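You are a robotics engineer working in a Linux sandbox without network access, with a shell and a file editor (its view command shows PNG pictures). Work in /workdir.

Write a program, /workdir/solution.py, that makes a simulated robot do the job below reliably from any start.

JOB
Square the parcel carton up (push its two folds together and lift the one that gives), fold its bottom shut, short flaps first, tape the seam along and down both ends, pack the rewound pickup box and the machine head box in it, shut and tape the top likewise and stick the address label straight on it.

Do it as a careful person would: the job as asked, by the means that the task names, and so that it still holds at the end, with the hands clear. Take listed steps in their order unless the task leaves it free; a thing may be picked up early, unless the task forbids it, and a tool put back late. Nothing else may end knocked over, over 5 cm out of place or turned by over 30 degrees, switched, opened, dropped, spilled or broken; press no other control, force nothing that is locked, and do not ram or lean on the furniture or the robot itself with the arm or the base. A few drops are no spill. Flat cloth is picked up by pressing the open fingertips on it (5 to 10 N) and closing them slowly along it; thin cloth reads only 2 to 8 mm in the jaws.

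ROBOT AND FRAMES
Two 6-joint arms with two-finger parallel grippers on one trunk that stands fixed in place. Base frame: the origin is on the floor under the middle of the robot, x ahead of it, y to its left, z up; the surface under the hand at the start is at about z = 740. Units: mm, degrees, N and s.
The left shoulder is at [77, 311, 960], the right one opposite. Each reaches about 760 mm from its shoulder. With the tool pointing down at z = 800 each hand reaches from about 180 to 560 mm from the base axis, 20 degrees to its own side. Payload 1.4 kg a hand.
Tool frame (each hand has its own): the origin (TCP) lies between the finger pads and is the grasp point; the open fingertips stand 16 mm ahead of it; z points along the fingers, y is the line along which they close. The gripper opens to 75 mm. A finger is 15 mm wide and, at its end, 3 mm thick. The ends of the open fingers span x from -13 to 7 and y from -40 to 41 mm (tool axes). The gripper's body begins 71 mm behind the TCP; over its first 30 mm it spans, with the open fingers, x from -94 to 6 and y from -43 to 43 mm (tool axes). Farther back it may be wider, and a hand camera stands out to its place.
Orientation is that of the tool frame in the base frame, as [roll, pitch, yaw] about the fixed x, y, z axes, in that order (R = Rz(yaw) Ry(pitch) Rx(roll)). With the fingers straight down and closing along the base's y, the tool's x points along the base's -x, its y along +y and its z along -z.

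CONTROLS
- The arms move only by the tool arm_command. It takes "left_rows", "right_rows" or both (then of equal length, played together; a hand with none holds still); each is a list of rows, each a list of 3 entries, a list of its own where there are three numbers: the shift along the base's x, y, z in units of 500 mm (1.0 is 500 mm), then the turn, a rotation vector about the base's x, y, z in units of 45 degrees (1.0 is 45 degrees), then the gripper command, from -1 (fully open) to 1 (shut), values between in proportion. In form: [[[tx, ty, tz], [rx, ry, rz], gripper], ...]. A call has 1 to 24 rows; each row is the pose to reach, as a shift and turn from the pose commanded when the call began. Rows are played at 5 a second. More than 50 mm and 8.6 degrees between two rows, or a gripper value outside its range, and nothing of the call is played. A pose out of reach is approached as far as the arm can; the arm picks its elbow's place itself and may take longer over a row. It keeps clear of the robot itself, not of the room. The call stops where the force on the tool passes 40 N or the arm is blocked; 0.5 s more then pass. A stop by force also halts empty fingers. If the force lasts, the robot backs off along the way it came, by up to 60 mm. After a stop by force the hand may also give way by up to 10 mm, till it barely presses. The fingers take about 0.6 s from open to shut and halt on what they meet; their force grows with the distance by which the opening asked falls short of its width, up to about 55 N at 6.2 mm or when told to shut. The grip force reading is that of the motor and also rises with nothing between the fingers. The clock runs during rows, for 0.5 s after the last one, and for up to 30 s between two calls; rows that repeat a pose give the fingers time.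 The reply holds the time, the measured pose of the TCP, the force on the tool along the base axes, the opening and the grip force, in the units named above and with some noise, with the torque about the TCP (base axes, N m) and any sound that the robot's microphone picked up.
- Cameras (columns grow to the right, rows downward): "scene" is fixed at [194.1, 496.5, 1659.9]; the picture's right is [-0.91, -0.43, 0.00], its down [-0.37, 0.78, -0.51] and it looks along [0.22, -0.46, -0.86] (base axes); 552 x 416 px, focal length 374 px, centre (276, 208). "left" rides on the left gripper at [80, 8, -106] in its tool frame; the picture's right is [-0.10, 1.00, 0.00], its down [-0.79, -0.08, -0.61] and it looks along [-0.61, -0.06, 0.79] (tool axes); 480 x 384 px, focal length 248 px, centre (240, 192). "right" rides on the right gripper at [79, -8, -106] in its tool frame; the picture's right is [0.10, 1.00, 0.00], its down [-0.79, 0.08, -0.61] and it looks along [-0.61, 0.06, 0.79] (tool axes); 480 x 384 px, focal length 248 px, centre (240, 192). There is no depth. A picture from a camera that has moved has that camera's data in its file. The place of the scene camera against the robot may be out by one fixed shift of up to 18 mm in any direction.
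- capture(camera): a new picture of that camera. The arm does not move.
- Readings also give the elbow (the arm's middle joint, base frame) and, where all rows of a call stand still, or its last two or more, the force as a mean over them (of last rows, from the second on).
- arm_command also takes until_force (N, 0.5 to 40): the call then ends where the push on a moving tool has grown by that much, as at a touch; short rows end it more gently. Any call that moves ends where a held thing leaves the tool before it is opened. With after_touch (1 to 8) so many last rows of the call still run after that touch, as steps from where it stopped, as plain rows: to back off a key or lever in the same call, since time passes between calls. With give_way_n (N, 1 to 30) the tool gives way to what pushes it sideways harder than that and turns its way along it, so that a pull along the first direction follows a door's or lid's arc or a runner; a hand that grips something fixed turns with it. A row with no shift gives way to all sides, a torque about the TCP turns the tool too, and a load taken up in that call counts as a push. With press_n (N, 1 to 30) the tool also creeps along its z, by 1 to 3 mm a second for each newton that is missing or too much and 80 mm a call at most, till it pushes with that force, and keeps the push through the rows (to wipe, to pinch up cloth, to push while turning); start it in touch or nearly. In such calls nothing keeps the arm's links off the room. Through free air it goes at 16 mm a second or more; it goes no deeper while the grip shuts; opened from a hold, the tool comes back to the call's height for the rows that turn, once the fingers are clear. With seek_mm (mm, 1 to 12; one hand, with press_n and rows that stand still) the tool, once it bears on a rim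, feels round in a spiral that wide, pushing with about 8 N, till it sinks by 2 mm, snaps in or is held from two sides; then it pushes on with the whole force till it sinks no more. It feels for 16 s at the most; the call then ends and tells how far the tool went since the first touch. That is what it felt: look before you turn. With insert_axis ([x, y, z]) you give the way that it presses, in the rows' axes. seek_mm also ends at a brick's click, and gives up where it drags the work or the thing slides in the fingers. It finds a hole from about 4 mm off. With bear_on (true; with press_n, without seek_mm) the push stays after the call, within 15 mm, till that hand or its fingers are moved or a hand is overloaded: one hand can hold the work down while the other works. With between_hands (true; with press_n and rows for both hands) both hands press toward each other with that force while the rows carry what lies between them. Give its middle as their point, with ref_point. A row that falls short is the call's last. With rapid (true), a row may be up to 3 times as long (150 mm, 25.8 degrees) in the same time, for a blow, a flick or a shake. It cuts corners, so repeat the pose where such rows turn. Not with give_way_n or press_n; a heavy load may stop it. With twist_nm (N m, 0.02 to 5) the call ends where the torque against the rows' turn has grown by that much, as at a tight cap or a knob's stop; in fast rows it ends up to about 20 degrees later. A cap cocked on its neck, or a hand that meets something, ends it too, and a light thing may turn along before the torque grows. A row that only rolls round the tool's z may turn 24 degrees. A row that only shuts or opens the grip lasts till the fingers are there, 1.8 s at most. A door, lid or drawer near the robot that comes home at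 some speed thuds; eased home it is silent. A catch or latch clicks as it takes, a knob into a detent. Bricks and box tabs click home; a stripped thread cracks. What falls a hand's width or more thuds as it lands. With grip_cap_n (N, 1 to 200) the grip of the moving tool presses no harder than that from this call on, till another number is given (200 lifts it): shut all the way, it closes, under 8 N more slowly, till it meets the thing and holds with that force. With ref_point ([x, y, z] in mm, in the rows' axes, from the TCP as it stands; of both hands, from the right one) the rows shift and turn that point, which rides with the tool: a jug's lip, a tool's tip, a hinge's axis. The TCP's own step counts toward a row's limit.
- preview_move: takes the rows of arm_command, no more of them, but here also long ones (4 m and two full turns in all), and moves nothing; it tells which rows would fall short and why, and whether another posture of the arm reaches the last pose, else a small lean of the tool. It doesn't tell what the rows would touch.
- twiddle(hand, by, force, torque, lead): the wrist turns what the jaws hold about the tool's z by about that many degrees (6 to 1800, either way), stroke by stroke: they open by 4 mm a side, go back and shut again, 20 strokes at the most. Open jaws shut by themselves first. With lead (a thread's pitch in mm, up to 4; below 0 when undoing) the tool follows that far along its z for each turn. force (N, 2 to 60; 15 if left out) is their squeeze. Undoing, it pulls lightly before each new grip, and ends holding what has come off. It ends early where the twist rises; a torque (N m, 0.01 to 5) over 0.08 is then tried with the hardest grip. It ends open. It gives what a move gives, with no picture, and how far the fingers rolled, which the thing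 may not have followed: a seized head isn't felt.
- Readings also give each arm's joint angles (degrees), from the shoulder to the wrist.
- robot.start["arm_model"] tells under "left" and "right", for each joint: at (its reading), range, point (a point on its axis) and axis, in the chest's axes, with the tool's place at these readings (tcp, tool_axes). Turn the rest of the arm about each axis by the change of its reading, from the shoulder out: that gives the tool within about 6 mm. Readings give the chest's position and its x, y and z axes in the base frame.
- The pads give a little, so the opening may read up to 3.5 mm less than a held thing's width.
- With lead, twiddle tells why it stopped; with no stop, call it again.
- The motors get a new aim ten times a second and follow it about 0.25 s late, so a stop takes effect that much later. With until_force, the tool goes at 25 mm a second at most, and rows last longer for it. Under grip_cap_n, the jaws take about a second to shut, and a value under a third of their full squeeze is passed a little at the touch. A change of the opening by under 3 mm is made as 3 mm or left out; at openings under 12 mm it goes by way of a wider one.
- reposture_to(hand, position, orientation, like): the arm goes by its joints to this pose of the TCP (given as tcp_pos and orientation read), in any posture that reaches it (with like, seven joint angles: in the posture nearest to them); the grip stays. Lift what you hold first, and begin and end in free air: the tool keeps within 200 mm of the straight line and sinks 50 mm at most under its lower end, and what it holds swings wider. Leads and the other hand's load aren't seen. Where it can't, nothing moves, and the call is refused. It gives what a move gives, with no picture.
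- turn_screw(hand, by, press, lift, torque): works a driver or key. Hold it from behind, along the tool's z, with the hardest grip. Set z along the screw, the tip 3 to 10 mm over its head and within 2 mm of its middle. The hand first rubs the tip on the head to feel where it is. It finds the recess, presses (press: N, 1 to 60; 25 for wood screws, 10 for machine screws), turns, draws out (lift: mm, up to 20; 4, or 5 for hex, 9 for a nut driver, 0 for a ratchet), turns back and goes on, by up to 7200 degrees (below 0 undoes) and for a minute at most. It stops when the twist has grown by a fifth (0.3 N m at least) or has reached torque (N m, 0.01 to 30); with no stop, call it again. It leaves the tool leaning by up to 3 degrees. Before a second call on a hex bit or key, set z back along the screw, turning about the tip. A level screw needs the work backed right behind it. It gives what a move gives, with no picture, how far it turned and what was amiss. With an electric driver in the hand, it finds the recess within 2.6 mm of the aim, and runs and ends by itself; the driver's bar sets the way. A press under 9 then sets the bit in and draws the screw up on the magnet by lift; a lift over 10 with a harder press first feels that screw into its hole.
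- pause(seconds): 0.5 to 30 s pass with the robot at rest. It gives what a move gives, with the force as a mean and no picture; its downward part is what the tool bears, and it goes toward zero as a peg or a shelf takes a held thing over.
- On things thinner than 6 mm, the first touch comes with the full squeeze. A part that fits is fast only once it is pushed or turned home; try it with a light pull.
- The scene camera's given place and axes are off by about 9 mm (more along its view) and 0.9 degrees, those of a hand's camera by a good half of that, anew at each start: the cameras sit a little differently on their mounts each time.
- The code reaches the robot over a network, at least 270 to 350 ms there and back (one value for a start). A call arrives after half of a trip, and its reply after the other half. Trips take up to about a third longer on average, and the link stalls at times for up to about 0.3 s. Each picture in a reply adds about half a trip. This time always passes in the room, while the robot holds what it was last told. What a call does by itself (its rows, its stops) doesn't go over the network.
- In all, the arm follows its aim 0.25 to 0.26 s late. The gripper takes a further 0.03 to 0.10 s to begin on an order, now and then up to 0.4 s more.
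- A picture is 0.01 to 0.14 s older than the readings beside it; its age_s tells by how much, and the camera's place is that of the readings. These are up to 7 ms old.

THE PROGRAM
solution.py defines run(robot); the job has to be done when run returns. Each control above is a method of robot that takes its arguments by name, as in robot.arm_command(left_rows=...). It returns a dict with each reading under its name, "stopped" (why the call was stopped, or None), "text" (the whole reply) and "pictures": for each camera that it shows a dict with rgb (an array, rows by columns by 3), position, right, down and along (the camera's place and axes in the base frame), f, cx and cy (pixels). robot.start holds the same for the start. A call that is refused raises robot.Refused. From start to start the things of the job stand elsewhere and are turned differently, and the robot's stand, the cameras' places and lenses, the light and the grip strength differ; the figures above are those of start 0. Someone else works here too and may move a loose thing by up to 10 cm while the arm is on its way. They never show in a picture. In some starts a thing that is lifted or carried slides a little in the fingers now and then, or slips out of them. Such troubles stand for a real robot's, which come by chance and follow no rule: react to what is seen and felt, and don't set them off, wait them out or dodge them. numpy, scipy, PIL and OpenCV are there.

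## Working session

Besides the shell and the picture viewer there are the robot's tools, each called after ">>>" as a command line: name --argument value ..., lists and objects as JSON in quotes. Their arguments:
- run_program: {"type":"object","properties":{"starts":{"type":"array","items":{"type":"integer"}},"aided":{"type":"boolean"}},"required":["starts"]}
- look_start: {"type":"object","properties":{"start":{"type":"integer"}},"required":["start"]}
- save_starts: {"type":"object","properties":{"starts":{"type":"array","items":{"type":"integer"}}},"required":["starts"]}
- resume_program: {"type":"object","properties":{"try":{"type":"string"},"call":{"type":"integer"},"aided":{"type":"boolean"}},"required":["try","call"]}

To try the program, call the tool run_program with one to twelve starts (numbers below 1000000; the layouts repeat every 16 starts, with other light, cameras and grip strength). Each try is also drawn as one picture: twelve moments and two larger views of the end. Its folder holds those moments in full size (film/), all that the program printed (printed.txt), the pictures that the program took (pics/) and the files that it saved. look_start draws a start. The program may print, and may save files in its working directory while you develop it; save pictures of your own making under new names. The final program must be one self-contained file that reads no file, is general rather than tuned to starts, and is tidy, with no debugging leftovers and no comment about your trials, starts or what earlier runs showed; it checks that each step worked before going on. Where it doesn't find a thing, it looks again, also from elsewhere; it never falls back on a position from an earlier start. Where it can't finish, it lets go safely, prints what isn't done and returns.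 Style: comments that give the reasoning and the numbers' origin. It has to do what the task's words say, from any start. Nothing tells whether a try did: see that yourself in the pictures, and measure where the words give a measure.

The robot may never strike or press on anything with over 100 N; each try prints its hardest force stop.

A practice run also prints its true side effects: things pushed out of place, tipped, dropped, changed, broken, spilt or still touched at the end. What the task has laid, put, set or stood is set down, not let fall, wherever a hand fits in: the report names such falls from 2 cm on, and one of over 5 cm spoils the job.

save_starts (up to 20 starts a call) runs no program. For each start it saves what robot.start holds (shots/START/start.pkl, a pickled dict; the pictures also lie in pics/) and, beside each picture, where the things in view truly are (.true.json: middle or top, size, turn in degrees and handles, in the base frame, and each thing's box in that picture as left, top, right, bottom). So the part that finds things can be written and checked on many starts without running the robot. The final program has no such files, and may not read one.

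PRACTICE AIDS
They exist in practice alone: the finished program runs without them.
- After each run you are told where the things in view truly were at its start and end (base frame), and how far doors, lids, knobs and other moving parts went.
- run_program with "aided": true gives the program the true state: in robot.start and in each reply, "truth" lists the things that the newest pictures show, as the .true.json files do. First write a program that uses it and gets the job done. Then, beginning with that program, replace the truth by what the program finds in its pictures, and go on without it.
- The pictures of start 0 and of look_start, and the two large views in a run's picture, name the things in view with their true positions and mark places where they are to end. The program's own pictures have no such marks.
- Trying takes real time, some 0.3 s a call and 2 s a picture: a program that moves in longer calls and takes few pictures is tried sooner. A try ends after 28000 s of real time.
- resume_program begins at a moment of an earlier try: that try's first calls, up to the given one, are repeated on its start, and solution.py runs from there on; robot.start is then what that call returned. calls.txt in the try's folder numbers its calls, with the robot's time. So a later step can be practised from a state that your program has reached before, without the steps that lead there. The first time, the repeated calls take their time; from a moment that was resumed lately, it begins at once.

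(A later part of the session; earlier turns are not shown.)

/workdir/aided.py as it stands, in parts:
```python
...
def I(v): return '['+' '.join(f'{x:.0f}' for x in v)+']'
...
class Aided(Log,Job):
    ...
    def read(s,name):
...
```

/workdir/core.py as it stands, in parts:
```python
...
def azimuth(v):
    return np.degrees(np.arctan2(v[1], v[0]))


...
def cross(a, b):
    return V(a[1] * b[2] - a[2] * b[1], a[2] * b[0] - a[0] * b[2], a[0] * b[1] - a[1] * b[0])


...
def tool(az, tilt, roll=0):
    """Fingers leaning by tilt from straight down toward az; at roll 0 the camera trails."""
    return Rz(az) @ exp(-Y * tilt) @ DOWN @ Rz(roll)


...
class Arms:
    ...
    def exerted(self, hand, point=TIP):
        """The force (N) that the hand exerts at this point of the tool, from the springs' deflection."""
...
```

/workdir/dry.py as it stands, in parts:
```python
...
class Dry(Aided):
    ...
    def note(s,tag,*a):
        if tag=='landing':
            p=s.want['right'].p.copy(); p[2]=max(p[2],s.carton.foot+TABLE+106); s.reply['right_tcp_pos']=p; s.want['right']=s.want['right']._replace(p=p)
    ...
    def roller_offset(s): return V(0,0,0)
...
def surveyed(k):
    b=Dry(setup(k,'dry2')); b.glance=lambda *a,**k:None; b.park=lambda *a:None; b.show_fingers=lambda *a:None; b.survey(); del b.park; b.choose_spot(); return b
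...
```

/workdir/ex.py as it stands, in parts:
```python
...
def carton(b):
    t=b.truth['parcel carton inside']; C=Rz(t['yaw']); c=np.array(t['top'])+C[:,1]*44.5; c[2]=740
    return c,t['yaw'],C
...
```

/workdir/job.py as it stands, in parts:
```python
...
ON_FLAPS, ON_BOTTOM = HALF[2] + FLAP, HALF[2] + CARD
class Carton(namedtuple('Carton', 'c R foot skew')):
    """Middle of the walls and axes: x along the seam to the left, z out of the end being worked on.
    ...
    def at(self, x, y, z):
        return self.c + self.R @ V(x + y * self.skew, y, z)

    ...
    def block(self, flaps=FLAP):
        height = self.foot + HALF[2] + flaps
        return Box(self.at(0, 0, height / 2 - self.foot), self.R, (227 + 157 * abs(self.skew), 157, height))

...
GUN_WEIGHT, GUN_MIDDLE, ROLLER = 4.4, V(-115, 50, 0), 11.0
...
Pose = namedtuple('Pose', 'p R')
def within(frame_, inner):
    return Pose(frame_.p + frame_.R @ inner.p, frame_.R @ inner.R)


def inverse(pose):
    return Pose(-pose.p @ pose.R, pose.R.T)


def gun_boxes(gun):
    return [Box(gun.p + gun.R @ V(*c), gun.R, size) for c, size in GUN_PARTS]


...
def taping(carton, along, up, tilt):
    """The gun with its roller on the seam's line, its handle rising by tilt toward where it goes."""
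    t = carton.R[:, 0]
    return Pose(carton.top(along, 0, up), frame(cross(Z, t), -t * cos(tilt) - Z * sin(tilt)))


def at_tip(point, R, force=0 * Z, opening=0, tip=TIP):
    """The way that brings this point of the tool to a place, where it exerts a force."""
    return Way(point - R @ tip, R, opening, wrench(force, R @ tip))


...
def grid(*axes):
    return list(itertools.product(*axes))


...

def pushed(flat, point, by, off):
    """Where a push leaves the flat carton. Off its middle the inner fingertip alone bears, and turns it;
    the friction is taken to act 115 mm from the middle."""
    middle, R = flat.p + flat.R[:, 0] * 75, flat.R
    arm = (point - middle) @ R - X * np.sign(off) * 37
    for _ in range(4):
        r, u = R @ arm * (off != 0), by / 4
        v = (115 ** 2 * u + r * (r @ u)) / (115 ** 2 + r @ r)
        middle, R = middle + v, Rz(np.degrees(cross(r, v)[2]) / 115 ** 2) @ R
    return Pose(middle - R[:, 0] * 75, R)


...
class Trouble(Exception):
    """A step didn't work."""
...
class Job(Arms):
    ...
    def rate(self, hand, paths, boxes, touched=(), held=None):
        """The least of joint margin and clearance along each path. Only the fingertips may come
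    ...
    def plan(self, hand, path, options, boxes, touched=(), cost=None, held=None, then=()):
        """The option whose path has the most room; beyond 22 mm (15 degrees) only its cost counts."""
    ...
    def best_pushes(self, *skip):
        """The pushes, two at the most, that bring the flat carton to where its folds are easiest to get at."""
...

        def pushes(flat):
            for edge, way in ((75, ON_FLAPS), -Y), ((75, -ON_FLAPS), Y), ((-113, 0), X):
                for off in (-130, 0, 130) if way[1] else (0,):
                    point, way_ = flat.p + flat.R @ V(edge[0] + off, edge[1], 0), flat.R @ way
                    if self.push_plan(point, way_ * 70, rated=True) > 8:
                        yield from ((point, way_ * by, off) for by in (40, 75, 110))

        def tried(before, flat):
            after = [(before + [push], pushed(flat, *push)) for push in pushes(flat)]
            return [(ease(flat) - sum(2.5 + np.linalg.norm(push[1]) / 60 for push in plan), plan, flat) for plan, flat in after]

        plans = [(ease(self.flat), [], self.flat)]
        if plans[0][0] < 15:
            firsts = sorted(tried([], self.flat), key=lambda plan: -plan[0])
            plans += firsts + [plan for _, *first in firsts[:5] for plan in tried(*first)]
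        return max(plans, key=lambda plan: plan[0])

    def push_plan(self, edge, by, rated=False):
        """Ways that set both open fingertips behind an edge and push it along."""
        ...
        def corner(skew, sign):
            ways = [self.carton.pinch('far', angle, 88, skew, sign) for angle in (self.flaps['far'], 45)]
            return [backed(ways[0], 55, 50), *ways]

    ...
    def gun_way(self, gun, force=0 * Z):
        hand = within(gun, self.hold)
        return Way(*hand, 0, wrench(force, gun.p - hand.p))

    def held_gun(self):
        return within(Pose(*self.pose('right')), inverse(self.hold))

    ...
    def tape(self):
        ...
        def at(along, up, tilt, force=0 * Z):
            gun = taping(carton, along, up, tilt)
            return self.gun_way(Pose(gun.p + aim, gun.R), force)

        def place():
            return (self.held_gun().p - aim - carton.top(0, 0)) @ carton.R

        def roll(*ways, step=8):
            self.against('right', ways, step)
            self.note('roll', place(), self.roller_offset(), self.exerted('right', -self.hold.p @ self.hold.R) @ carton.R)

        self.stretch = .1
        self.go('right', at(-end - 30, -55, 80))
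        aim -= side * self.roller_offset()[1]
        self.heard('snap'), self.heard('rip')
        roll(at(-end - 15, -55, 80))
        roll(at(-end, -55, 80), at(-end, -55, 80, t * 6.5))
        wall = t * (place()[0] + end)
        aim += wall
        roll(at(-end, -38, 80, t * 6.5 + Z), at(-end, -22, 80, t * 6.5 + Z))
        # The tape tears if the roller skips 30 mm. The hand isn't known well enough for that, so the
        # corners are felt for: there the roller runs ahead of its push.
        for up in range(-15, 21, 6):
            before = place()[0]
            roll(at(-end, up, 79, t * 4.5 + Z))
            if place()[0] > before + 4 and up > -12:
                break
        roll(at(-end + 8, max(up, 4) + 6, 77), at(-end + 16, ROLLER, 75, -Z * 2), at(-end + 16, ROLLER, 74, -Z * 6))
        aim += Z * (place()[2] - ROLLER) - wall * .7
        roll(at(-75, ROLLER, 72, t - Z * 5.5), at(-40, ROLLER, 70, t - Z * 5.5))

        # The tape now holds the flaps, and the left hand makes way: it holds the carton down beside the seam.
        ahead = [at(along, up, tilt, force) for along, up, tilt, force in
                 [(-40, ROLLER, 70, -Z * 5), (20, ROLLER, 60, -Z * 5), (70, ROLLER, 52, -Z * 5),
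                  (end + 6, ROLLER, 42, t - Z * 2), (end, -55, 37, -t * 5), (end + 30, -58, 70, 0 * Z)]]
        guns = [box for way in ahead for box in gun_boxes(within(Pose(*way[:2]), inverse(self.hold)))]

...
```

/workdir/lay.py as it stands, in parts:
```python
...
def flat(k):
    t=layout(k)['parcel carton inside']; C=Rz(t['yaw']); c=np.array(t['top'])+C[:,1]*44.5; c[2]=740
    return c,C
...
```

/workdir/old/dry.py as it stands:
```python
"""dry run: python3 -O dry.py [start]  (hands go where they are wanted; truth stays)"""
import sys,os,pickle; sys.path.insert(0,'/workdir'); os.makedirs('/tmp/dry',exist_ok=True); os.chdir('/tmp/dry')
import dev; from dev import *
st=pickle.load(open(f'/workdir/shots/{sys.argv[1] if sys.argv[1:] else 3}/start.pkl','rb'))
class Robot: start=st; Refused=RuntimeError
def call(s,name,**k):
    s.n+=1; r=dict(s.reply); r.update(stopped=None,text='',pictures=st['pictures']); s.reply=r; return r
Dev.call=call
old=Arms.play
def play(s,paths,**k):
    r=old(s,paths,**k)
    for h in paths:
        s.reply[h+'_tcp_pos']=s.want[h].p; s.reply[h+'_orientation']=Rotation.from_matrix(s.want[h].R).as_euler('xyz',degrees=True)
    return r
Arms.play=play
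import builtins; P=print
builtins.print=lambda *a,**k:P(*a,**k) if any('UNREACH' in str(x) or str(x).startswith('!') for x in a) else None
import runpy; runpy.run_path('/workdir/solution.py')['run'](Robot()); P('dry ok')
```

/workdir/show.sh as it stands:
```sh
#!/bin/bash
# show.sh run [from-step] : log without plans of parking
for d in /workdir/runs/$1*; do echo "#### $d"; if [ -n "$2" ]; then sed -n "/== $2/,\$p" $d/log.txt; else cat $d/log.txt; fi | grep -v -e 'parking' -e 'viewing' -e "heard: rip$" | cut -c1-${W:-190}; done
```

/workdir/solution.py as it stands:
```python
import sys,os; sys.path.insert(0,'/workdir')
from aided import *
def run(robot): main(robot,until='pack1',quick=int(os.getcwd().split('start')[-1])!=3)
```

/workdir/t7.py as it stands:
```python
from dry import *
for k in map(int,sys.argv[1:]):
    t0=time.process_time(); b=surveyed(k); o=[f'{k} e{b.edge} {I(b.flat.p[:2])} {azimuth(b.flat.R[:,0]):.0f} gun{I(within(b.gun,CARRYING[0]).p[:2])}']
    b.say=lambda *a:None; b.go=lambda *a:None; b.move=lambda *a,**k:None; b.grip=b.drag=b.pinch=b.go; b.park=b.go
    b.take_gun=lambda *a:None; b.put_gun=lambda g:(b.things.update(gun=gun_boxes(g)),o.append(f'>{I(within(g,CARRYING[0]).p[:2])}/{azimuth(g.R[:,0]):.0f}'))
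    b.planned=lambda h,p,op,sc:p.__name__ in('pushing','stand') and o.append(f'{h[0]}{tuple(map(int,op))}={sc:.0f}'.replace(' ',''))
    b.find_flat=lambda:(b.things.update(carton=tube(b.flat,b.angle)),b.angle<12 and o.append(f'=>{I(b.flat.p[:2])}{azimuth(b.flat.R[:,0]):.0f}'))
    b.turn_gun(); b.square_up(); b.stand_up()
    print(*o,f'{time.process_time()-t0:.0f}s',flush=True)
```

```bash
cd /workdir && python3 - <<'E'
s=open('job.py').read()
a=s.index("        def pushes(flat):"); b=s.index("        def tried(before, flat):")
s=s[:a]+'''        def pushes(flat):
            for way, half, length in (-Y, ON_FLAPS, 130), (Y, ON_FLAPS, 130), (X, 188, 60):
                for off in -length, 0, length:
                    edge = -way * half + np.cross(Z, way) * off
                    point, tip = flat.p + flat.R @ (X * 75 + edge), (edge - np.cross(Z, way) * np.sign(off) * 37) * (off != 0)
                    if self.push_plan(point, flat.R @ way * 70, rated=True) > 5:
                        yield from ((point, flat.R @ way * by, tip) for by in (40, 75, 110))

'''+s[b:]
s=s.replace('''def pushed(flat, point, by, off):''','''def pushed(flat, point, by, tip):''').replace('''    arm = (point - middle) @ R - X * np.sign(off) * 37
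''','').replace("r, u = R @ arm * (off != 0), by / 4","r, u = R @ tip, by / 4")
s=s.replace("        return max(plans, key=lambda plan: plan[0])\n","        self.plans=plans\n        return max(plans, key=lambda plan: plan[0])\n")
open('job.py','w').write(s)
E
cat > t8.py <<'E'
from dry import *
for k in map(int,sys.argv[1:]):
    b=surveyed(k); b.best_pushes('gun')
    for m,p,f in b.plans[:1]+sorted(b.plans,key=lambda p:-p[0])[:6]+[q for q in b.plans if len(q[1])==1 and q[1][0][1][1]<-30]: print(k,round(m,1),[(I(q[1][:2]),I(q[2][:2])) for q in p],I(f.p[:2]),round(azimuth(f.R[:,0])))
E
OMP_NUM_THREADS=1 python3 t8.py 12 9
```

```text
12 -13.4 [] [388 -240] -90
12 5.6 [('[0 -110]', '[-188 23]')] [381 -348] -93
12 4.9 [('[0 -75]', '[-188 -23]'), ('[40 2]', '[-93 -126]')] [430 -326] -94
12 3.0 [('[0 -110]', '[-188 23]'), ('[40 -2]', '[0 -0]')] [421 -351] -93
12 2.8 [('[0 -75]', '[-188 23]'), ('[40 -2]', '[-93 -126]')] [420 -329] -98
12 2.8 [('[0 -75]', '[-188 23]')] [383 -314] -92
12 2.7 [('[0 -110]', '[-188 -23]')] [394 -348] -87
12 5.6 [('[0 -110]', '[-188 23]')] [381 -348] -93
12 2.8 [('[0 -75]', '[-188 23]')] [383 -314] -92
12 2.7 [('[0 -110]', '[-188 -23]')] [394 -348] -87
12 2.6 [('[0 -110]', '[-0 0]')] [388 -350] -90
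12 0.6 [('[0 -75]', '[-188 -23]')] [392 -314] -88
12 -1.8 [('[0 -75]', '[-0 0]')] [388 -315] -90
12 -12.0 [('[0 -40]', '[-188 -23]')] [390 -280] -89
12 -12.4 [('[0 -40]', '[-0 0]')] [388 -280] -90
12 -12.9 [('[0 -40]', '[-188 23]')] [385 -280] -91
9 -8.0 [] [550 -177] -94
9 10.1 [('[-75 5]', '[0 0]')] [476 -172] -94
9 8.5 [('[-3 -40]', '[-0 0]')] [548 -217] -94
9 8.3 [('[-40 3]', '[0 0]'), ('[-3 -40]', '[-188 23]')] [505 -214] -95
9 8.3 [('[-3 -40]', '[-0 0]'), ('[-40 3]', '[0 0]')] [508 -214] -94
9 8.3 [('[-40 3]', '[0 0]'), ('[-3 -40]', '[-0 0]')] [508 -214] -94
9 8.1 [('[-40 3]', '[0 0]'), ('[-3 -40]', '[-188 -23]')] [510 -214] -93
9 8.5 [('[-3 -40]', '[-0 0]')] [548 -217] -94
9 7.1 [('[-3 -40]', '[-188 -23]')] [550 -217] -93
9 -5.0 [('[-5 -75]', '[-188 -23]')] [550 -251] -92
9 -6.2 [('[-5 -75]', '[-0 0]')] [545 -252] -94
9 -24.3 [('[-8 -110]', '[-0 0]')] [543 -287] -94
9 -32.3 [('[-8 -110]', '[-188 -23]')] [550 -286] -91
```

```bash
cd /workdir && sed -i '/self.plans=plans/d' job.py && (OMP_NUM_THREADS=1 python3 t7.py 0 1 2 4 5 9 > /tmp/a.txt 2>&1 &  OMP_NUM_THREADS=1 python3 t7.py 8 11 12 13 14 15 > /tmp/b.txt 2>&1; wait); cat /tmp/a.txt /tmp/b.txt | cut -d' ' -f1,8-; sed -i "s/until='pack1'/until='gun1'/" solution.py
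```

```text
0 >[378 -666]/30 r(32,0)=28 =>[502 -214]-106 r(32,0)=43 =>[463 -203]-106 l(24,-18,0)=24 r(16,-6,-15)=22 r(0,0,-1,20,8)=24 11s
1 >[311 -730]/10 r(16,180)=23 =>[405 -293]-85 l(24,0,0)=21 r(12,0,-30)=17 r(-32,180)=-26 r(0,0,1,44,8)=23 9s
2 >[360 -631]/20 r(8,0)=46 =>[399 -199]-125 r(16,0)=22 =>[378 -232]-124 l(24,-18,-15)=20 r(32,0,0)=36 r(0,0,-1,44,8)=25 13s
4 >[329 -548]/30 r(32,0)=32 =>[384 -111]-78 r(8,180)=29 =>[403 -95]-72 l(24,-18,-30)=26 r(20,0,-15)=23 r(0,0,-1,44,8)=23 15s
5 >[365 -696]/20 r(32,0)=21 =>[463 -208]-88 l(24,0,-15)=26 r(16,0,-30)=25 r(0,-15,-1,20,8)=23 7s
9 >[448 -646]/30 r(40,0)=18 =>[510 -174]-94 l(32,0,-30)=10 r(16,-12,-30)=22 r(0,-15,-1,20,8)=21 8s
8 >[437 -689]/20 r(40,0)=28 =>[516 -236]-112 r(40,0)=20 =>[442 -233]-100 r(8,180)=29 =>[482 -241]-100 l(24,-18,-15)=21 r(12,0,-30)=22 r(0,-15,-1,20,8)=22 10s
11 >[327 -639]/20 r(40,0)=28 =>[436 -198]-110 l(28,-18,15)=23 r(16,-6,-15)=22 r(0,0,-1,20,8)=23 11s
12 >[278 -747]/20 r(24,180)=26 =>[425 -253]-96 l(24,0,0)=-1 r(24,0,0)=21 r(0,-15,-1,32,8)=25 9s
13 >[450 -590]/30 r(40,0)=21 =>[497 -95]-88 r(40,0)=7 =>[460 -110]-82 l(24,-6,-30)=28 r(16,0,-15)=21 r(0,-15,-1,20,8)=21 13s
14 >[447 -586]/30 r(40,0)=28 =>[388 -230]-106 l(24,0,-30)=13 r(32,0,-15)=26 r(0,0,-1,44,8)=25 10s
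15 >[415 -600]/40 r(40,0)=21 =>[423 -84]-80 l(24,0,-30)=32 r(20,0,-15)=23 r(0,0,-1,44,8)=23 8s
```

>>> resume_program --try "runs/083_start15" --call 159 --aided true

```text
start 15: the program ran to its end; ended at 533 s after 152 calls; force stops 0; side effects: tape gun is still touched; picture: runs/084_start15/film.png
truly, at the start (base frame, mm): parcel carton middle [468.0, -90.0, 742.0], turned -68.0 degrees; rewound pickup box middle [516.0, 191.0, 772.0], turned 80.0 degrees; parcel carton inside top [427.0, -107.0, 818.0], turned -68.0 degrees; machine head box middle [604.0, 175.0, 769.0], turned 80.0 degrees; address label middle [588.0, 335.0, 827.0], turned -10.0 degrees; parcel carton left bottom flap middle [376.0, -89.0, 748.0], turned to 0.0 degrees (shut 90.0, open 0.0); parcel carton front bottom flap middle [386.0, -123.0, 742.0], turned to 0.0 degrees (shut 90.0, open 0.0); parcel carton left wall middle [455.0, -57.0, 748.0], turned to 2.0 degrees (shut 90.0, open 0.0); parcel carton back bottom flap middle [442.0, -262.0, 751.0], turned to 0.0 degrees (shut 90.0, open 0.0); parcel carton left top flap middle [533.0, -25.0, 748.0], turned to 0.0 degrees (shut 90.0, open 0.0); parcel carton front top flap middle [550.0, -57.0, 742.0], turned to 0.0 degrees (shut 90.0, open 0.0); parcel carton back wall middle [524.0, -229.0, 751.0], turned to 178.0 degrees (shut 90.0, open 0.0); label feeder middle [593.0, 361.0, 789.0], turned -10.0 degrees; parcel carton back top flap middle [606.0, -195.0, 751.0], turned to 0.0 degrees (shut 90.0, open 0.0)
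truly, at the end (base frame, mm): rewound pickup box middle [516.0, 191.0, 772.0], turned 80.0 degrees; parcel carton inside top [309.0, 139.0, 908.0], turned -78.0 degrees; machine head box middle [604.0, 175.0, 769.0], turned 80.0 degrees; address label middle [588.0, 335.0, 827.0], turned -10.0 degrees; red tape gun middle [389.0, -136.0, 1129.0], turned -58.0 degrees; parcel carton back bottom flap middle [347.0, 141.0, 916.0], turned to 90.3 degrees (shut 90.0, open 0.0); parcel carton front bottom flap middle [271.0, 131.0, 912.0], turned to 89.8 degrees (shut 90.0, open 0.0); parcel carton back wall middle [388.0, 148.0, 868.0], turned to 92.5 degrees (shut 90.0, open 0.0); parcel carton right bottom flap middle [326.0, 64.0, 911.0], turned to 90.0 degrees (shut 90.0, open 0.0); parcel carton right wall middle [334.0, 26.0, 865.0], turned to 87.5 degrees (shut 90.0, open 0.0); olive work board middle [576.0, 270.0, 746.0], turned -10.0 degrees; label feeder middle [593.0, 361.0, 789.0], turned -10.0 degrees
truly, parts that move: parcel carton left bottom flap turns from 90 (shut) to 0 (open) degrees: 0 at the start, 0 to 97.2 on the way, 90 at the end; parcel carton front bottom flap turns from 90 (shut) to 0 (open) degrees: 0 at the start, -1.5 to 90.3 on the way, 89.8 at the end; parcel carton left wall turns from 90 (shut) to 0 (open) degrees: 2 at the start, 2 to 89.9 on the way, 87.5 at the end; parcel carton back bottom flap turns from 90 (shut) to 0 (open) degrees: 0 at the start, -8.9 to 90.3 on the way, 90.3 at the end; parcel carton left top flap turns from 90 (shut) to 0 (open) degrees: 0 at the start, 0 to 1.1 on the way, 1.1 at the end; parcel carton front top flap turns from 90 (shut) to 0 (open) degrees: 0 at the start, -0.6 to 3.6 on the way, -0.6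 at the end; parcel carton back wall turns from 90 (shut) to 0 (open) degrees: 178 at the start, 90.1 to 178 on the way, 92.5 at the end; parcel carton back top flap turns from 90 (shut) to 0 (open) degrees: 0 at the start, 0 to 13.5 on the way, 13.5 at the end
```

```bash
cd /workdir && W=400 ./show.sh 084 | sed -n '/ shut l:/,$p' | sed 's/bB=90 //; s/fB=90 //; s/lB=90 //; s/rB=90 //' | cut -c1-150
```

```text
#205 t400 shut l:e[-6 -5 8]F[2 -1 -11]o60 r:e[-1 1 -2]F[-0 -0 1]o0 | fB=87 lW=90 in[383 -124 911] y-61 t90
== tape1 call 205 t400 real 228
#215 t419 gun taken r:e[-0 1 -3]F[-1 -1 1]o22 | fB=87 lW=90 in[383 -124 911] y-61 t90
#224 t436 roll [-141 -3 -54] [-134 -0 -54] [0 0 0] l:e[-8 -4 6]F[2 -1 -16]o60 | fB=87 lW=90 in[383 -124 911] y-61 t90
#227 t438 roll [-124 -3 -52] [-124 -0 -53] [6 -0 -0] l:e[-7 -6 7]F[5 -7 -18]o60 | fB=87 lW=90 RIP in[383 -124 911] y-61 t90
#230 t441 roll [-125 -5 -19] [-124 -1 -19] [6 1 1] l:e[-7 -6 7]F[5 -7 -18]o60 | fB=87 lW=90 RIP in[383 -124 911] y-61 t90
#233 t444 roll [-126 -8 -9] [-125 -5 -10] [5 1 1] l:e[-6 -5 6]F[4 -5 -18]o60 | fB=87 lW=90 in[383 -124 911] y-61 t90
#236 t446 roll [-124 -10 1] [-122 -8 1] [4 0 -0] l:e[-6 -5 6]F[4 -5 -18]o60 | fB=87 lW=90 RIP in[383 -124 911] y-61 t90
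#239 t448 roll [-119 -13 8] [-114 -10 8] [4 1 0] l:e[-6 -5 6]F[4 -5 -18]o60 | fB=87 lW=90 in[383 -124 911] y-61 t90
#242 t451 roll [-128 24 -7] [-123 32 -15] [2 0 -3] l:e[-7 -3 6]F[2 -1 -16]o60 | fB=87 lW=90 in[383 -124 911] y-61 t90
  #243 !  heard: snap
#245 t455 roll [-111 48 -3] [-125 41 -21] [8 0 -1] l:e[-10 3 6]F[3 -4 -19]o60 | fB=87 lW=90 in[377 -116 913] y-64 t89
   plan left pressing (80, 62, -90, 60, 0) 6
#255 t472 held down l:e[3 -1 5]F[0 -1 -16]o0 | fB=87 lW=88 in[344 -38 911] y-65 t90
#259 t479 roll [18 35 11] [-127 28 -8] [6 -2 -2] l:e[5 -2 4]F[0 -1 -16]o0 | bT=11 fB=87 lW=87 in[337 5 909] y-74 t89
#262 t482 roll [42 28 13] [-127 27 -6] [5 -3 -1] l:e[4 -1 3]F[0 -1 -16]o0 | bT=14 fB=87 lW=87 in[341 31 908] y-78 t89
#265 t484 roll [53 22 25] [-116 25 6] [4 -3 -3] l:e[4 -1 3]F[0 -1 -16]o0 | bT=14 fB=87 lW=87 in[341 32 908] y-78 t89
#268 t486 roll [69 15 26] [-94 23 7] [3 -0 -5] l:e[4 -1 3]F[0 -1 -16]o0 | bT=14 lW=87 in[341 32 908] y-78 t89
#271 t488 roll [96 5 26] [-68 21 7] [1 -1 -7] l:e[4 -1 3]F[0 -1 -16]o0 | bT=14 lW=87 in[341 32 908] y-78 t89
#274 t490 roll [105 2 27] [-59 21 6] [1 0 -7] l:e[4 -1 3]F[0 -1 -16]o0 | bT=14 lW=87 in[341 32 908] y-78 t89
#277 t493 roll [113 1 27] [-51 22 6] [1 1 -7] l:e[4 -1 3]F[0 -1 -16]o0 | bT=14 lW=87 in[341 32 908] y-78 t89
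#280 t495 roll [121 1 27] [-42 23 6] [1 1 -7] l:e[4 -1 3]F[0 -1 -16]o0 | bT=14 lW=87 in[341 32 908] y-78 t89
#283 t497 roll [126 1 27] [-39 25 7] [1 1 -7] l:e[4 -1 3]F[0 -1 -16]o0 | bT=14 lW=87 in[341 32 908] y-78 t89
#286 t499 roll [131 1 27] [-33 28 6] [2 2 -6] l:e[4 -1 3]F[0 -1 -16]o0 | bT=14 lW=87 in[341 32 908] y-78 t89
  #287 !  right hand out of reach, approached as far as the arm can: row 1 (row 1: the arm would meet the other arm; short by 7.0 mm and 0.0 degrees)
#291 t503 roll [125 3 29] [-36 14 6] [-0 1 -4] l:e[6 -6 10]F[-0 1 -1]o0 | bT=14 lW=87 in[327 28 909] y-77 t89
#296 t508 roll [120 5 29] [-41 14 7] [-1 -0 -4] l:e[-0 -4 10]F[0 -0 -1]o0 | bT=14 lW=87 in[326 28 909] y-77 t89
#299 t512 roll [44 36 17] [-126 22 -4] [-2 -2 -4] l:e[-17 1 3]F[0 0 -16]o0 | bT=14 lW=87 in[327 28 909] y-77 t89
   snaps 1
  #300 !  heard: snap
#302 t515 roll [33 33 8] [-135 16 -13] [0 1 -5] l:e[-17 2 3]F[1 -1 -16]o0 | bT=14 lW=87 in[327 28 909] y-77 t88
#305 t518 roll [66 30 10] [-128 21 -9] [7 1 -4] l:e[-8 -1 3]F[1 -1 -17]o0 | bT=14 lW=87 in[324 47 908] y-79 t88
#311 t532 taped l:e[-1 -1 -2]F[-0 0 2]o74 r:e[1 -1 0]F[-1 -0 -0]o22 | bT=14 lW=88 in[309 139 908] y-78 t88
== gun1 call 311 t532 real 594
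```

```bash
cd /workdir && python3 - <<'E'
s=open('job.py').read()
a=s.index("        roll(at(-end, -38, 80, t * 6.5 + Z)"); b=s.index("        aim += Z * (place()[2] - ROLLER) - wall * .7")
s=s[:a]+'''        roll(at(-end, -38, 80, t * 6.5 + Z), at(-end, -18, 80, t * 6.5 + Z))
        # The tape tears if the roller skips some 30 mm. It may bear down only once it is over the corner.
        roll(at(-end, -8, 79, t * 5 + Z), at(-end, 3, 78, t * 3 + Z))
        roll(at(-end + 6, ROLLER + 2, 76, t * 2), at(-end + 14, ROLLER + 1, 75, t * 1.5))
        while place()[0] < -end + 14:
            aim += (t + Z) * 3
            roll(at(-end + 14, ROLLER + 1, 75, t * 1.5))
        roll(at(-end + 15, ROLLER, 74, t - Z * 2), at(-end + 15, ROLLER, 74, t - Z * 6))
'''+s[b:]
s=s.replace('''            self.note('roll', place(), self.roller_offset(), self.exerted('right', -self.hold.p @ self.hold.R) @ carton.R)
''','''            self.note('roll', place(), self.roller_offset(), self.exerted('right', -self.hold.p @ self.hold.R) @ carton.R)
            wanted = within(Pose(*self.want['right'][:2]), inverse(self.hold)).p
            if np.linalg.norm(self.held_gun().p - wanted) > 32 or np.linalg.norm(aim) > 45:
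                raise Trouble('the roller has left the seam')
''')
open('job.py','w').write(s)
E
ls runs/084_start15/ck*
```

```text
runs/084_start15/ck_gun1_311_t532.20.pkl
runs/084_start15/ck_shut1_159_t302.90.pkl
runs/084_start15/ck_tape1_205_t399.60.pkl
```

>>> resume_program --try "runs/084_start15" --call 205 --aided true

```text
start 15: the program ran to its end; ended at 532 s after 108 calls; force stops 0; side effects: parcel back bottom is still touched; tape gun is still touched; picture: runs/085_start15/film.png
truly, at the start (base frame, mm): parcel carton middle [468.0, -90.0, 742.0], turned -68.0 degrees; rewound pickup box middle [516.0, 191.0, 772.0], turned 80.0 degrees; parcel carton inside top [427.0, -107.0, 818.0], turned -68.0 degrees; machine head box middle [604.0, 175.0, 769.0], turned 80.0 degrees; address label middle [588.0, 335.0, 827.0], turned -10.0 degrees; parcel carton left bottom flap middle [376.0, -89.0, 748.0], turned to 0.0 degrees (shut 90.0, open 0.0); parcel carton front bottom flap middle [386.0, -123.0, 742.0], turned to 0.0 degrees (shut 90.0, open 0.0); parcel carton left wall middle [455.0, -57.0, 748.0], turned to 2.0 degrees (shut 90.0, open 0.0); parcel carton back bottom flap middle [442.0, -262.0, 751.0], turned to 0.0 degrees (shut 90.0, open 0.0); parcel carton left top flap middle [533.0, -25.0, 748.0], turned to 0.0 degrees (shut 90.0, open 0.0); parcel carton front top flap middle [550.0, -57.0, 742.0], turned to 0.0 degrees (shut 90.0, open 0.0); parcel carton back wall middle [524.0, -229.0, 751.0], turned to 178.0 degrees (shut 90.0, open 0.0); label feeder middle [593.0, 361.0, 789.0], turned -10.0 degrees; parcel carton back top flap middle [606.0, -195.0, 751.0], turned to 0.0 degrees (shut 90.0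, open 0.0)
truly, at the end (base frame, mm): parcel carton middle [305.0, -154.0, 869.0], turned -62.0 degrees; rewound pickup box middle [516.0, 191.0, 772.0], turned 80.0 degrees; machine head box middle [604.0, 175.0, 769.0], turned 80.0 degrees; address label middle [588.0, 335.0, 827.0], turned -10.0 degrees; parcel carton left bottom flap middle [335.0, -51.0, 913.0], turned to 90.0 degrees (shut 90.0, open 0.0); red tape gun middle [307.0, -12.0, 1054.0], turned -66.0 degrees; parcel carton left wall middle [320.0, -20.0, 863.0], turned to 89.9 degrees (shut 90.0, open 0.0); parcel carton back bottom flap middle [404.0, -97.0, 923.0], turned to 90.3 degrees (shut 90.0, open 0.0); parcel carton back wall middle [441.0, -81.0, 874.0], turned to 90.1 degrees (shut 90.0, open 0.0); parcel carton front bottom flap middle [336.0, -134.0, 921.0], turned to 90.2 degrees (shut 90.0, open 0.0); parcel carton left top flap middle [326.0, -24.0, 779.0], turned to 0.3 degrees (shut 90.0, open 0.0); parcel carton back top flap middle [445.0, -87.0, 786.0], turned to 2.7 degrees (shut 90.0, open 0.0); parcel carton right bottom flap middle [405.0, -180.0, 924.0], turned to 90.0 degrees (shut 90.0, open 0.0); olive work board middle [576.0, 270.0, 746.0], turned -10.0 degrees; label feeder middle [593.0, 361.0, 789.0], turned -10.0 degrees
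truly, parts that move: parcel carton left bottom flap turns from 90 (shut) to 0 (open) degrees: 0 at the start, 0 to 97.2 on the way, 90 at the end; parcel carton front bottom flap turns from 90 (shut) to 0 (open) degrees: 0 at the start, -1.5 to 90.3 on the way, 90.2 at the end; parcel carton left wall turns from 90 (shut) to 0 (open) degrees: 2 at the start, 2 to 89.9 on the way, 89.9 at the end; parcel carton back bottom flap turns from 90 (shut) to 0 (open) degrees: 0 at the start, -8.9 to 90.3 on the way, 90.3 at the end; parcel carton left top flap turns from 90 (shut) to 0 (open) degrees: 0 at the start, 0 to 0.3 on the way, 0.3 at the end; parcel carton front top flap turns from 90 (shut) to 0 (open) degrees: 0 at the start, -0.6 to 3.6 on the way, -0.6 at the end; parcel carton back wall turns from 90 (shut) to 0 (open) degrees: 178 at the start, 90.1 to 178 on the way, 90.1 at the end; parcel carton back top flap turns from 90 (shut) to 0 (open) degrees: 0 at the start, 0 to 4.4 on the way, 2.7 at the end
failed in tape1
```

```bash
cd /workdir && W=400 ./show.sh 085 | sed 's/bB=90 //; s/fB=90 //; s/lB=90 //; s/rB=90 //' | cut -c1-150
```

```text
#### /workdir/runs/085_start15
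resumed /workdir/runs/084_start15/ck_tape1_205_t399.60.pkl
== tape1 call 205 t400 real 0
#215 t419 gun taken r:e[-0 2 -3]F[-1 -0 1]o22 | bT=4 fB=87 lW=90 in[383 -124 911] y-61 t90
#224 t435 roll [-141 -3 -54] [-135 -2 -55] [0 1 1] l:e[-8 -4 6]F[2 -1 -16]o60 | bT=4 fB=87 lW=90 in[383 -124 911] y-61 t90
#227 t438 roll [-124 -4 -53] [-125 -1 -54] [6 1 1] l:e[-7 -6 7]F[5 -7 -18]o60 | bT=4 fB=87 lW=90 RIP in[383 -124 911] y-61 t90
#230 t441 roll [-125 -5 -15] [-125 -3 -15] [6 1 1] l:e[-7 -6 7]F[5 -7 -18]o60 | bT=4 fB=87 lW=90 RIP in[383 -124 911] y-61 t90
#233 t444 roll [-116 -13 13] [-99 -11 14] [2 1 0] l:e[-7 -4 6]F[3 -4 -18]o60 | bT=4 fB=88 lW=90 in[383 -124 911] y-61 t90
#236 t447 roll [-94 -8 15] [-86 -6 13] [0 1 -0] l:e[-7 -3 5]F[2 -2 -17]o60 | bT=4 fB=88 lW=90 in[384 -124 911] y-61 t90
#239 t449 roll [-95 -5 10] [-87 -3 10] [0 1 -5] l:e[-6 -3 5]F[2 -2 -17]o60 | bT=4 lW=90 RIP in[385 -123 911] y-61 t90
  #240 !  heard: rip, rip
#242 t453 roll [-32 -2 12] [-30 1 11] [0 -1 -6] l:e[-6 -3 5]F[2 -2 -17]o60 | bT=4 lW=90 in[385 -123 911] y-61 t90
   plan left pressing (80, 62, -105, 60, -30) 4
#256 t475 held down l:e[-0 1 1]F[0 -1 -18]o0 | bT=4 lW=90 in[382 -124 911] y-61 t90
  #257 !  heard: rip, rip, rip
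#260 t482 roll [80 -2 13] [79 -5 10] [0 -1 -6] l:e[-1 -0 1]F[1 -1 -18]o0 | bT=4 lW=90 RIP in[382 -124 911] y-61 t90
  #261 !  right hand out of reach, approached as far as the arm can: row 2 (row 2: the arm would meet the other arm; short by 5.0 mm and 1.0 degrees)
#265 t487 roll [78 0 14] [78 -3 10] [-0 -0 -4] l:e[-3 -2 7]F[0 0 -1]o0 | bT=3 lW=90 in[382 -124 911] y-61 t90
  #266 !  left hand out of reach, approached as far as the arm can: row 2 (row 2: the arm would meet the other arm; short by 22.0 mm and 4.0 degrees)
#270 t492 roll [82 -0 14] [83 -3 9] [-1 -0 -4] l:e[-6 -2 7]F[0 -0 -1]o0 | bT=3 lW=90 in[382 -124 911] y-61 t90
  #271 !  left hand out of reach, approached as far as the arm can: row 3 (row 3: the arm would meet the other arm; short by 12.0 mm and 2.0 degrees) 
#275 t496 roll [81 2 13] [83 -2 9] [-0 0 -4] l:e[-8 -0 7]F[1 -0 -1]o0 | bT=3 lW=90 in[382 -124 911] y-61 t90
  #276 !  left hand out of reach, approached as far as the arm can: row 3 (row 3: the arm would meet the other arm; short by 11.0 mm and 2.0 degrees)
#280 t501 roll [82 2 14] [83 -1 10] [-0 0 -4] l:e[-10 -0 7]F[1 -0 -1]o0 | bT=3 lW=90 in[382 -124 911] y-61 t90
  #281 !  left hand out of reach, approached as far as the arm can: row 3 (row 3: the arm would meet the other arm; short by 12.0 mm and 2.0 degrees)
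#285 t506 roll [89 1 14] [88 -3 10] [-0 1 -4] l:e[-11 1 7]F[0 -0 -2]o0 | bT=3 lW=90 in[382 -124 911] y-61 t90
  #286 !  left hand out of reach, approached as far as the arm can: row 2 (row 2: the arm would meet the other arm; short by 10.0 mm and 2.0 degrees) 
#290 t510 roll [88 4 14] [90 -1 9] [-1 -1 -4] l:e[-13 2 7]F[0 -0 -2]o0 | bT=3 lW=90 in[382 -125 911] y-61 t90
  #291 !  left hand out of reach, approached as far as the arm can: row 2 (row 2: the arm would meet the other arm; short by 13.0 mm and 2.0 degrees)
#295 t514 roll [88 6 14] [88 3 10] [-1 -0 -4] l:e[-14 2 6]F[1 0 -1]o0 | bT=4 lW=90 in[383 -124 911] y-61 t90
  #296 !  left hand out of reach, approached as far as the arm can: row 2 (row 2: the arm would meet the other arm; short by 29.0 mm and 5.0 degrees) 
#300 t519 roll [86 7 14] [88 4 10] [-1 -0 -4] l:e[-16 2 7]F[0 0 -1]o0 | bT=4 lW=90 in[382 -124 911] y-61 t90
  #301 !  left hand out of reach, approached as far as the arm can: row 2 (row 2: the arm would meet the other arm; short by 24.0 mm and 4.0 degrees) 
#305 t524 roll [86 9 14] [89 6 9] [-1 -0 -4] l:e[-19 2 7]F[1 -0 -1]o0 | bT=4 lW=90 in[383 -124 911] y-61 t90
  #306 !  left hand out of reach, approached as far as the arm can: row 2 (row 2: the arm would meet the other arm; short by 11.0 mm and 2.0 degrees) 
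#310 t528 roll [85 12 14] [87 6 9] [-1 0 -4] l:e[-18 3 6]F[0 0 -1]o0 | bT=3 lW=90 in[382 -124 911] y-61 t90
  #311 !  heard: snap
#313 t531 roll [62 29 33] [27 23 29] [-1 -1 -0] l:e[-30 13 -2]F[0 -1 -19]o0 | bT=3 lW=90 in[382 -124 911] y-61 t88
Traceback (most recent call last):
  File "/workdir/aided.py", line 140, in main
    try: step(); break
         ~~~~^^
  File "/workdir/job.py", line 989, in tape
    roll(at(end + 2, -4, 39), at(end, -4, 38, -t * 2), at(end, -4, 37, -t * 6))
    ~~~~^^^^^^^^^^^^^^^^^^^^^^^^^^^^^^^^^^^^^^^^^^^^^^^^^^^^^^^^^^^^^^^^^^^^^^^
  File "/workdir/job.py", line 941, in roll
    raise Trouble('the roller has left the seam')
job.Trouble: the roller has left the seam
```

```bash
cd /workdir && cat > t9.py <<'E'
from dry import *
b=surveyed(15); b.hold=TAPING; del b.things['gun']; b.things['carton']=[]
end=HALF[0]+CARD/2+ROLLER
for spot,foot in [((375,-120),ON_FLAPS),((375,-120),ON_BOTTOM),((460,-140),ON_FLAPS),((460,-140),ON_BOTTOM),((360,-250),ON_FLAPS),((360,-250),ON_BOTTOM)]:
  a0=azimuth(BASE['left']-V(*spot,0)); print(spot,foot,round(a0))
  for d in (-12,-4,4,12):
    c=Carton(V(*spot,TABLE+foot),Rz(a0+d),foot,0); t=c.R[:,0]
    at=lambda al,up,ti:b.gun_way(taping(c,al,up,ti))
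    ahead=[at(*x) for x in [(-40,11,70),(20,11,60),(70,11,50),(100,11,42),(end+6,11,41),(end,-55,37),(end+30,-58,70)]]
    own=[b.rate('right',[[w]],BODY)[0] for w in [at(-end-30,-55,80),at(-end,5,78)]+ahead]
    guns=[box for w in ahead for box in gun_boxes(within(Pose(*w[:2]),inverse(b.hold)))]
    def pressing(along,off,az,tilt,roll): return [at_tip(c.top(along,-off,0),tool(az,tilt,roll))]
    ops=grid((-40,-10,20,50,80),(62,),range(-165,-29,15),(20,35,50,65),range(-120,121,30))
    P=[pressing(*o) for o in ops]
    s1=b.rate('left',P,BODY+guns,[c.block(CARD)]); s2=b.rate('left',P,b.arm('right',*ahead))
    sc=np.minimum(s1,s2); i=np.argsort(-sc)[:2]
    j=np.argmax(np.where(s1>6,s2,-99))
    print('  ',d,I(own),[(ops[k],round(s1[k]),round(s2[k])) for k in (i[0],j)])
E
OMP_NUM_THREADS=1 python3 t9.py
```

```text
(375, -120) 126.5 127
   -12 [71 89 88 64 42 31 27 25 55] [((80, 62, -120, 35, -90), 0, 0), ((-40, 62, -165, 20, -120), -120, -120)]
   -4 [78 93 86 77 50 36 32 29 63] [((80, 62, -105, 65, -120), 24, 25), ((80, 62, -90, 65, -90), 9, 29)]
   4 [78 87 86 81 59 37 17 12 72] [((50, 62, -90, 50, -30), 32, 49), ((80, 62, -90, 50, -60), 29, 59)]
   12 [67 75 86 76 69 29 0 -7 65] [((-10, 62, -105, 65, -60), 32, 39), ((-10, 62, -75, 50, -60), 27, 76)]
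(375, -120) 54.0 127
   -12 [50 63 63 64 42 31 27 6 41] [((80, 62, -120, 65, -120), 14, 14), ((80, 62, -120, 65, -120), 14, 14)]
   -4 [58 68 61 64 50 36 32 6 38] [((80, 62, -105, 50, -30), 31, 39), ((80, 62, -90, 65, -60), 24, 42)]
   4 [67 75 60 57 59 37 17 6 37] [((80, 62, -120, 65, -60), 32, 34), ((50, 62, -90, 50, -60), 29, 70)]
   12 [67 75 61 51 51 29 0 -7 37] [((-10, 62, -105, 65, -60), 32, 39), ((-10, 62, -75, 50, -60), 27, 79)]
(460, -140) 126.5 132
   -12 [89 98 101 95 68 52 46 43 81] [((80, 62, -90, 65, -90), 3, 4), ((80, 62, -105, 65, -30), 16, -6)]
   -4 [78 85 101 90 79 61 54 51 80] [((80, 62, -105, 65, 30), 26, 29), ((80, 62, -90, 65, -60), 26, 40)]
   4 [68 74 101 86 78 71 63 59 70] [((80, 62, -105, 65, -30), 31, 37), ((50, 62, -75, 65, -60), 17, 62)]
   12 [58 60 85 83 70 63 65 44 62] [((80, 62, -105, 65, -60), 32, 37), ((-10, 62, -60, 65, -60), 8, 75)]
(460, -140) 54.0 132
   -12 [83 90 76 74 68 52 46 43 73] [((80, 62, -90, 65, -60), 7, 10), ((80, 62, -90, 65, -60), 7, 10)]
   -4 [78 85 77 67 67 61 54 39 60] [((80, 62, -105, 65, -30), 30, 34), ((80, 62, -90, 65, -60), 26, 47)]
   4 [68 74 78 62 56 55 60 27 49] [((80, 62, -105, 65, -30), 31, 37), ((80, 62, -90, 50, -60), 30, 66)]
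   12 [58 63 82 59 47 42 45 20 40] [((-10, 62, -75, 50, -30), 32, 44), ((-10, 62, -60, 65, -60), 8, 76)]
(360, -250) 126.5 119
   -12 [72 84 75 72 42 29 25 22 55] [((80, 62, -105, 65, -60), 17, 6), ((80, 62, -105, 65, -60), 17, 6)]
   -4 [64 72 74 72 49 32 27 24 62] [((80, 62, -120, 65, 30), 28, 29), ((80, 62, -105, 65, -60), 26, 43)]
   4 [55 61 76 65 56 36 30 26 57] [((80, 62, -105, 50, -30), 31, 33), ((50, 62, -90, 65, -60), 18, 66)]
   12 [48 52 79 59 61 39 8 -1 34] [((50, 62, -90, 50, -30), 32, 48), ((20, 62, -75, 65, -60), 12, 79)]
(360, -250) 54.0 119
   -12 [50 61 51 51 42 29 25 6 41] [((80, 62, -105, 65, -60), 7, 10), ((80, 62, -105, 65, -60), 7, 10)]
   -4 [59 67 51 46 49 32 27 6 38] [((80, 62, -105, 50, -60), 29, 32), ((80, 62, -105, 65, -60), 26, 47)]
   4 [55 61 52 42 42 36 30 6 33] [((80, 62, -105, 50, -30), 31, 48), ((50, 62, -90, 65, -60), 18, 68)]
   12 [48 52 55 40 30 28 8 -1 20] [((50, 62, -90, 50, -30), 32, 64), ((20, 62, -75, 65, -60), 12, 80)]
```

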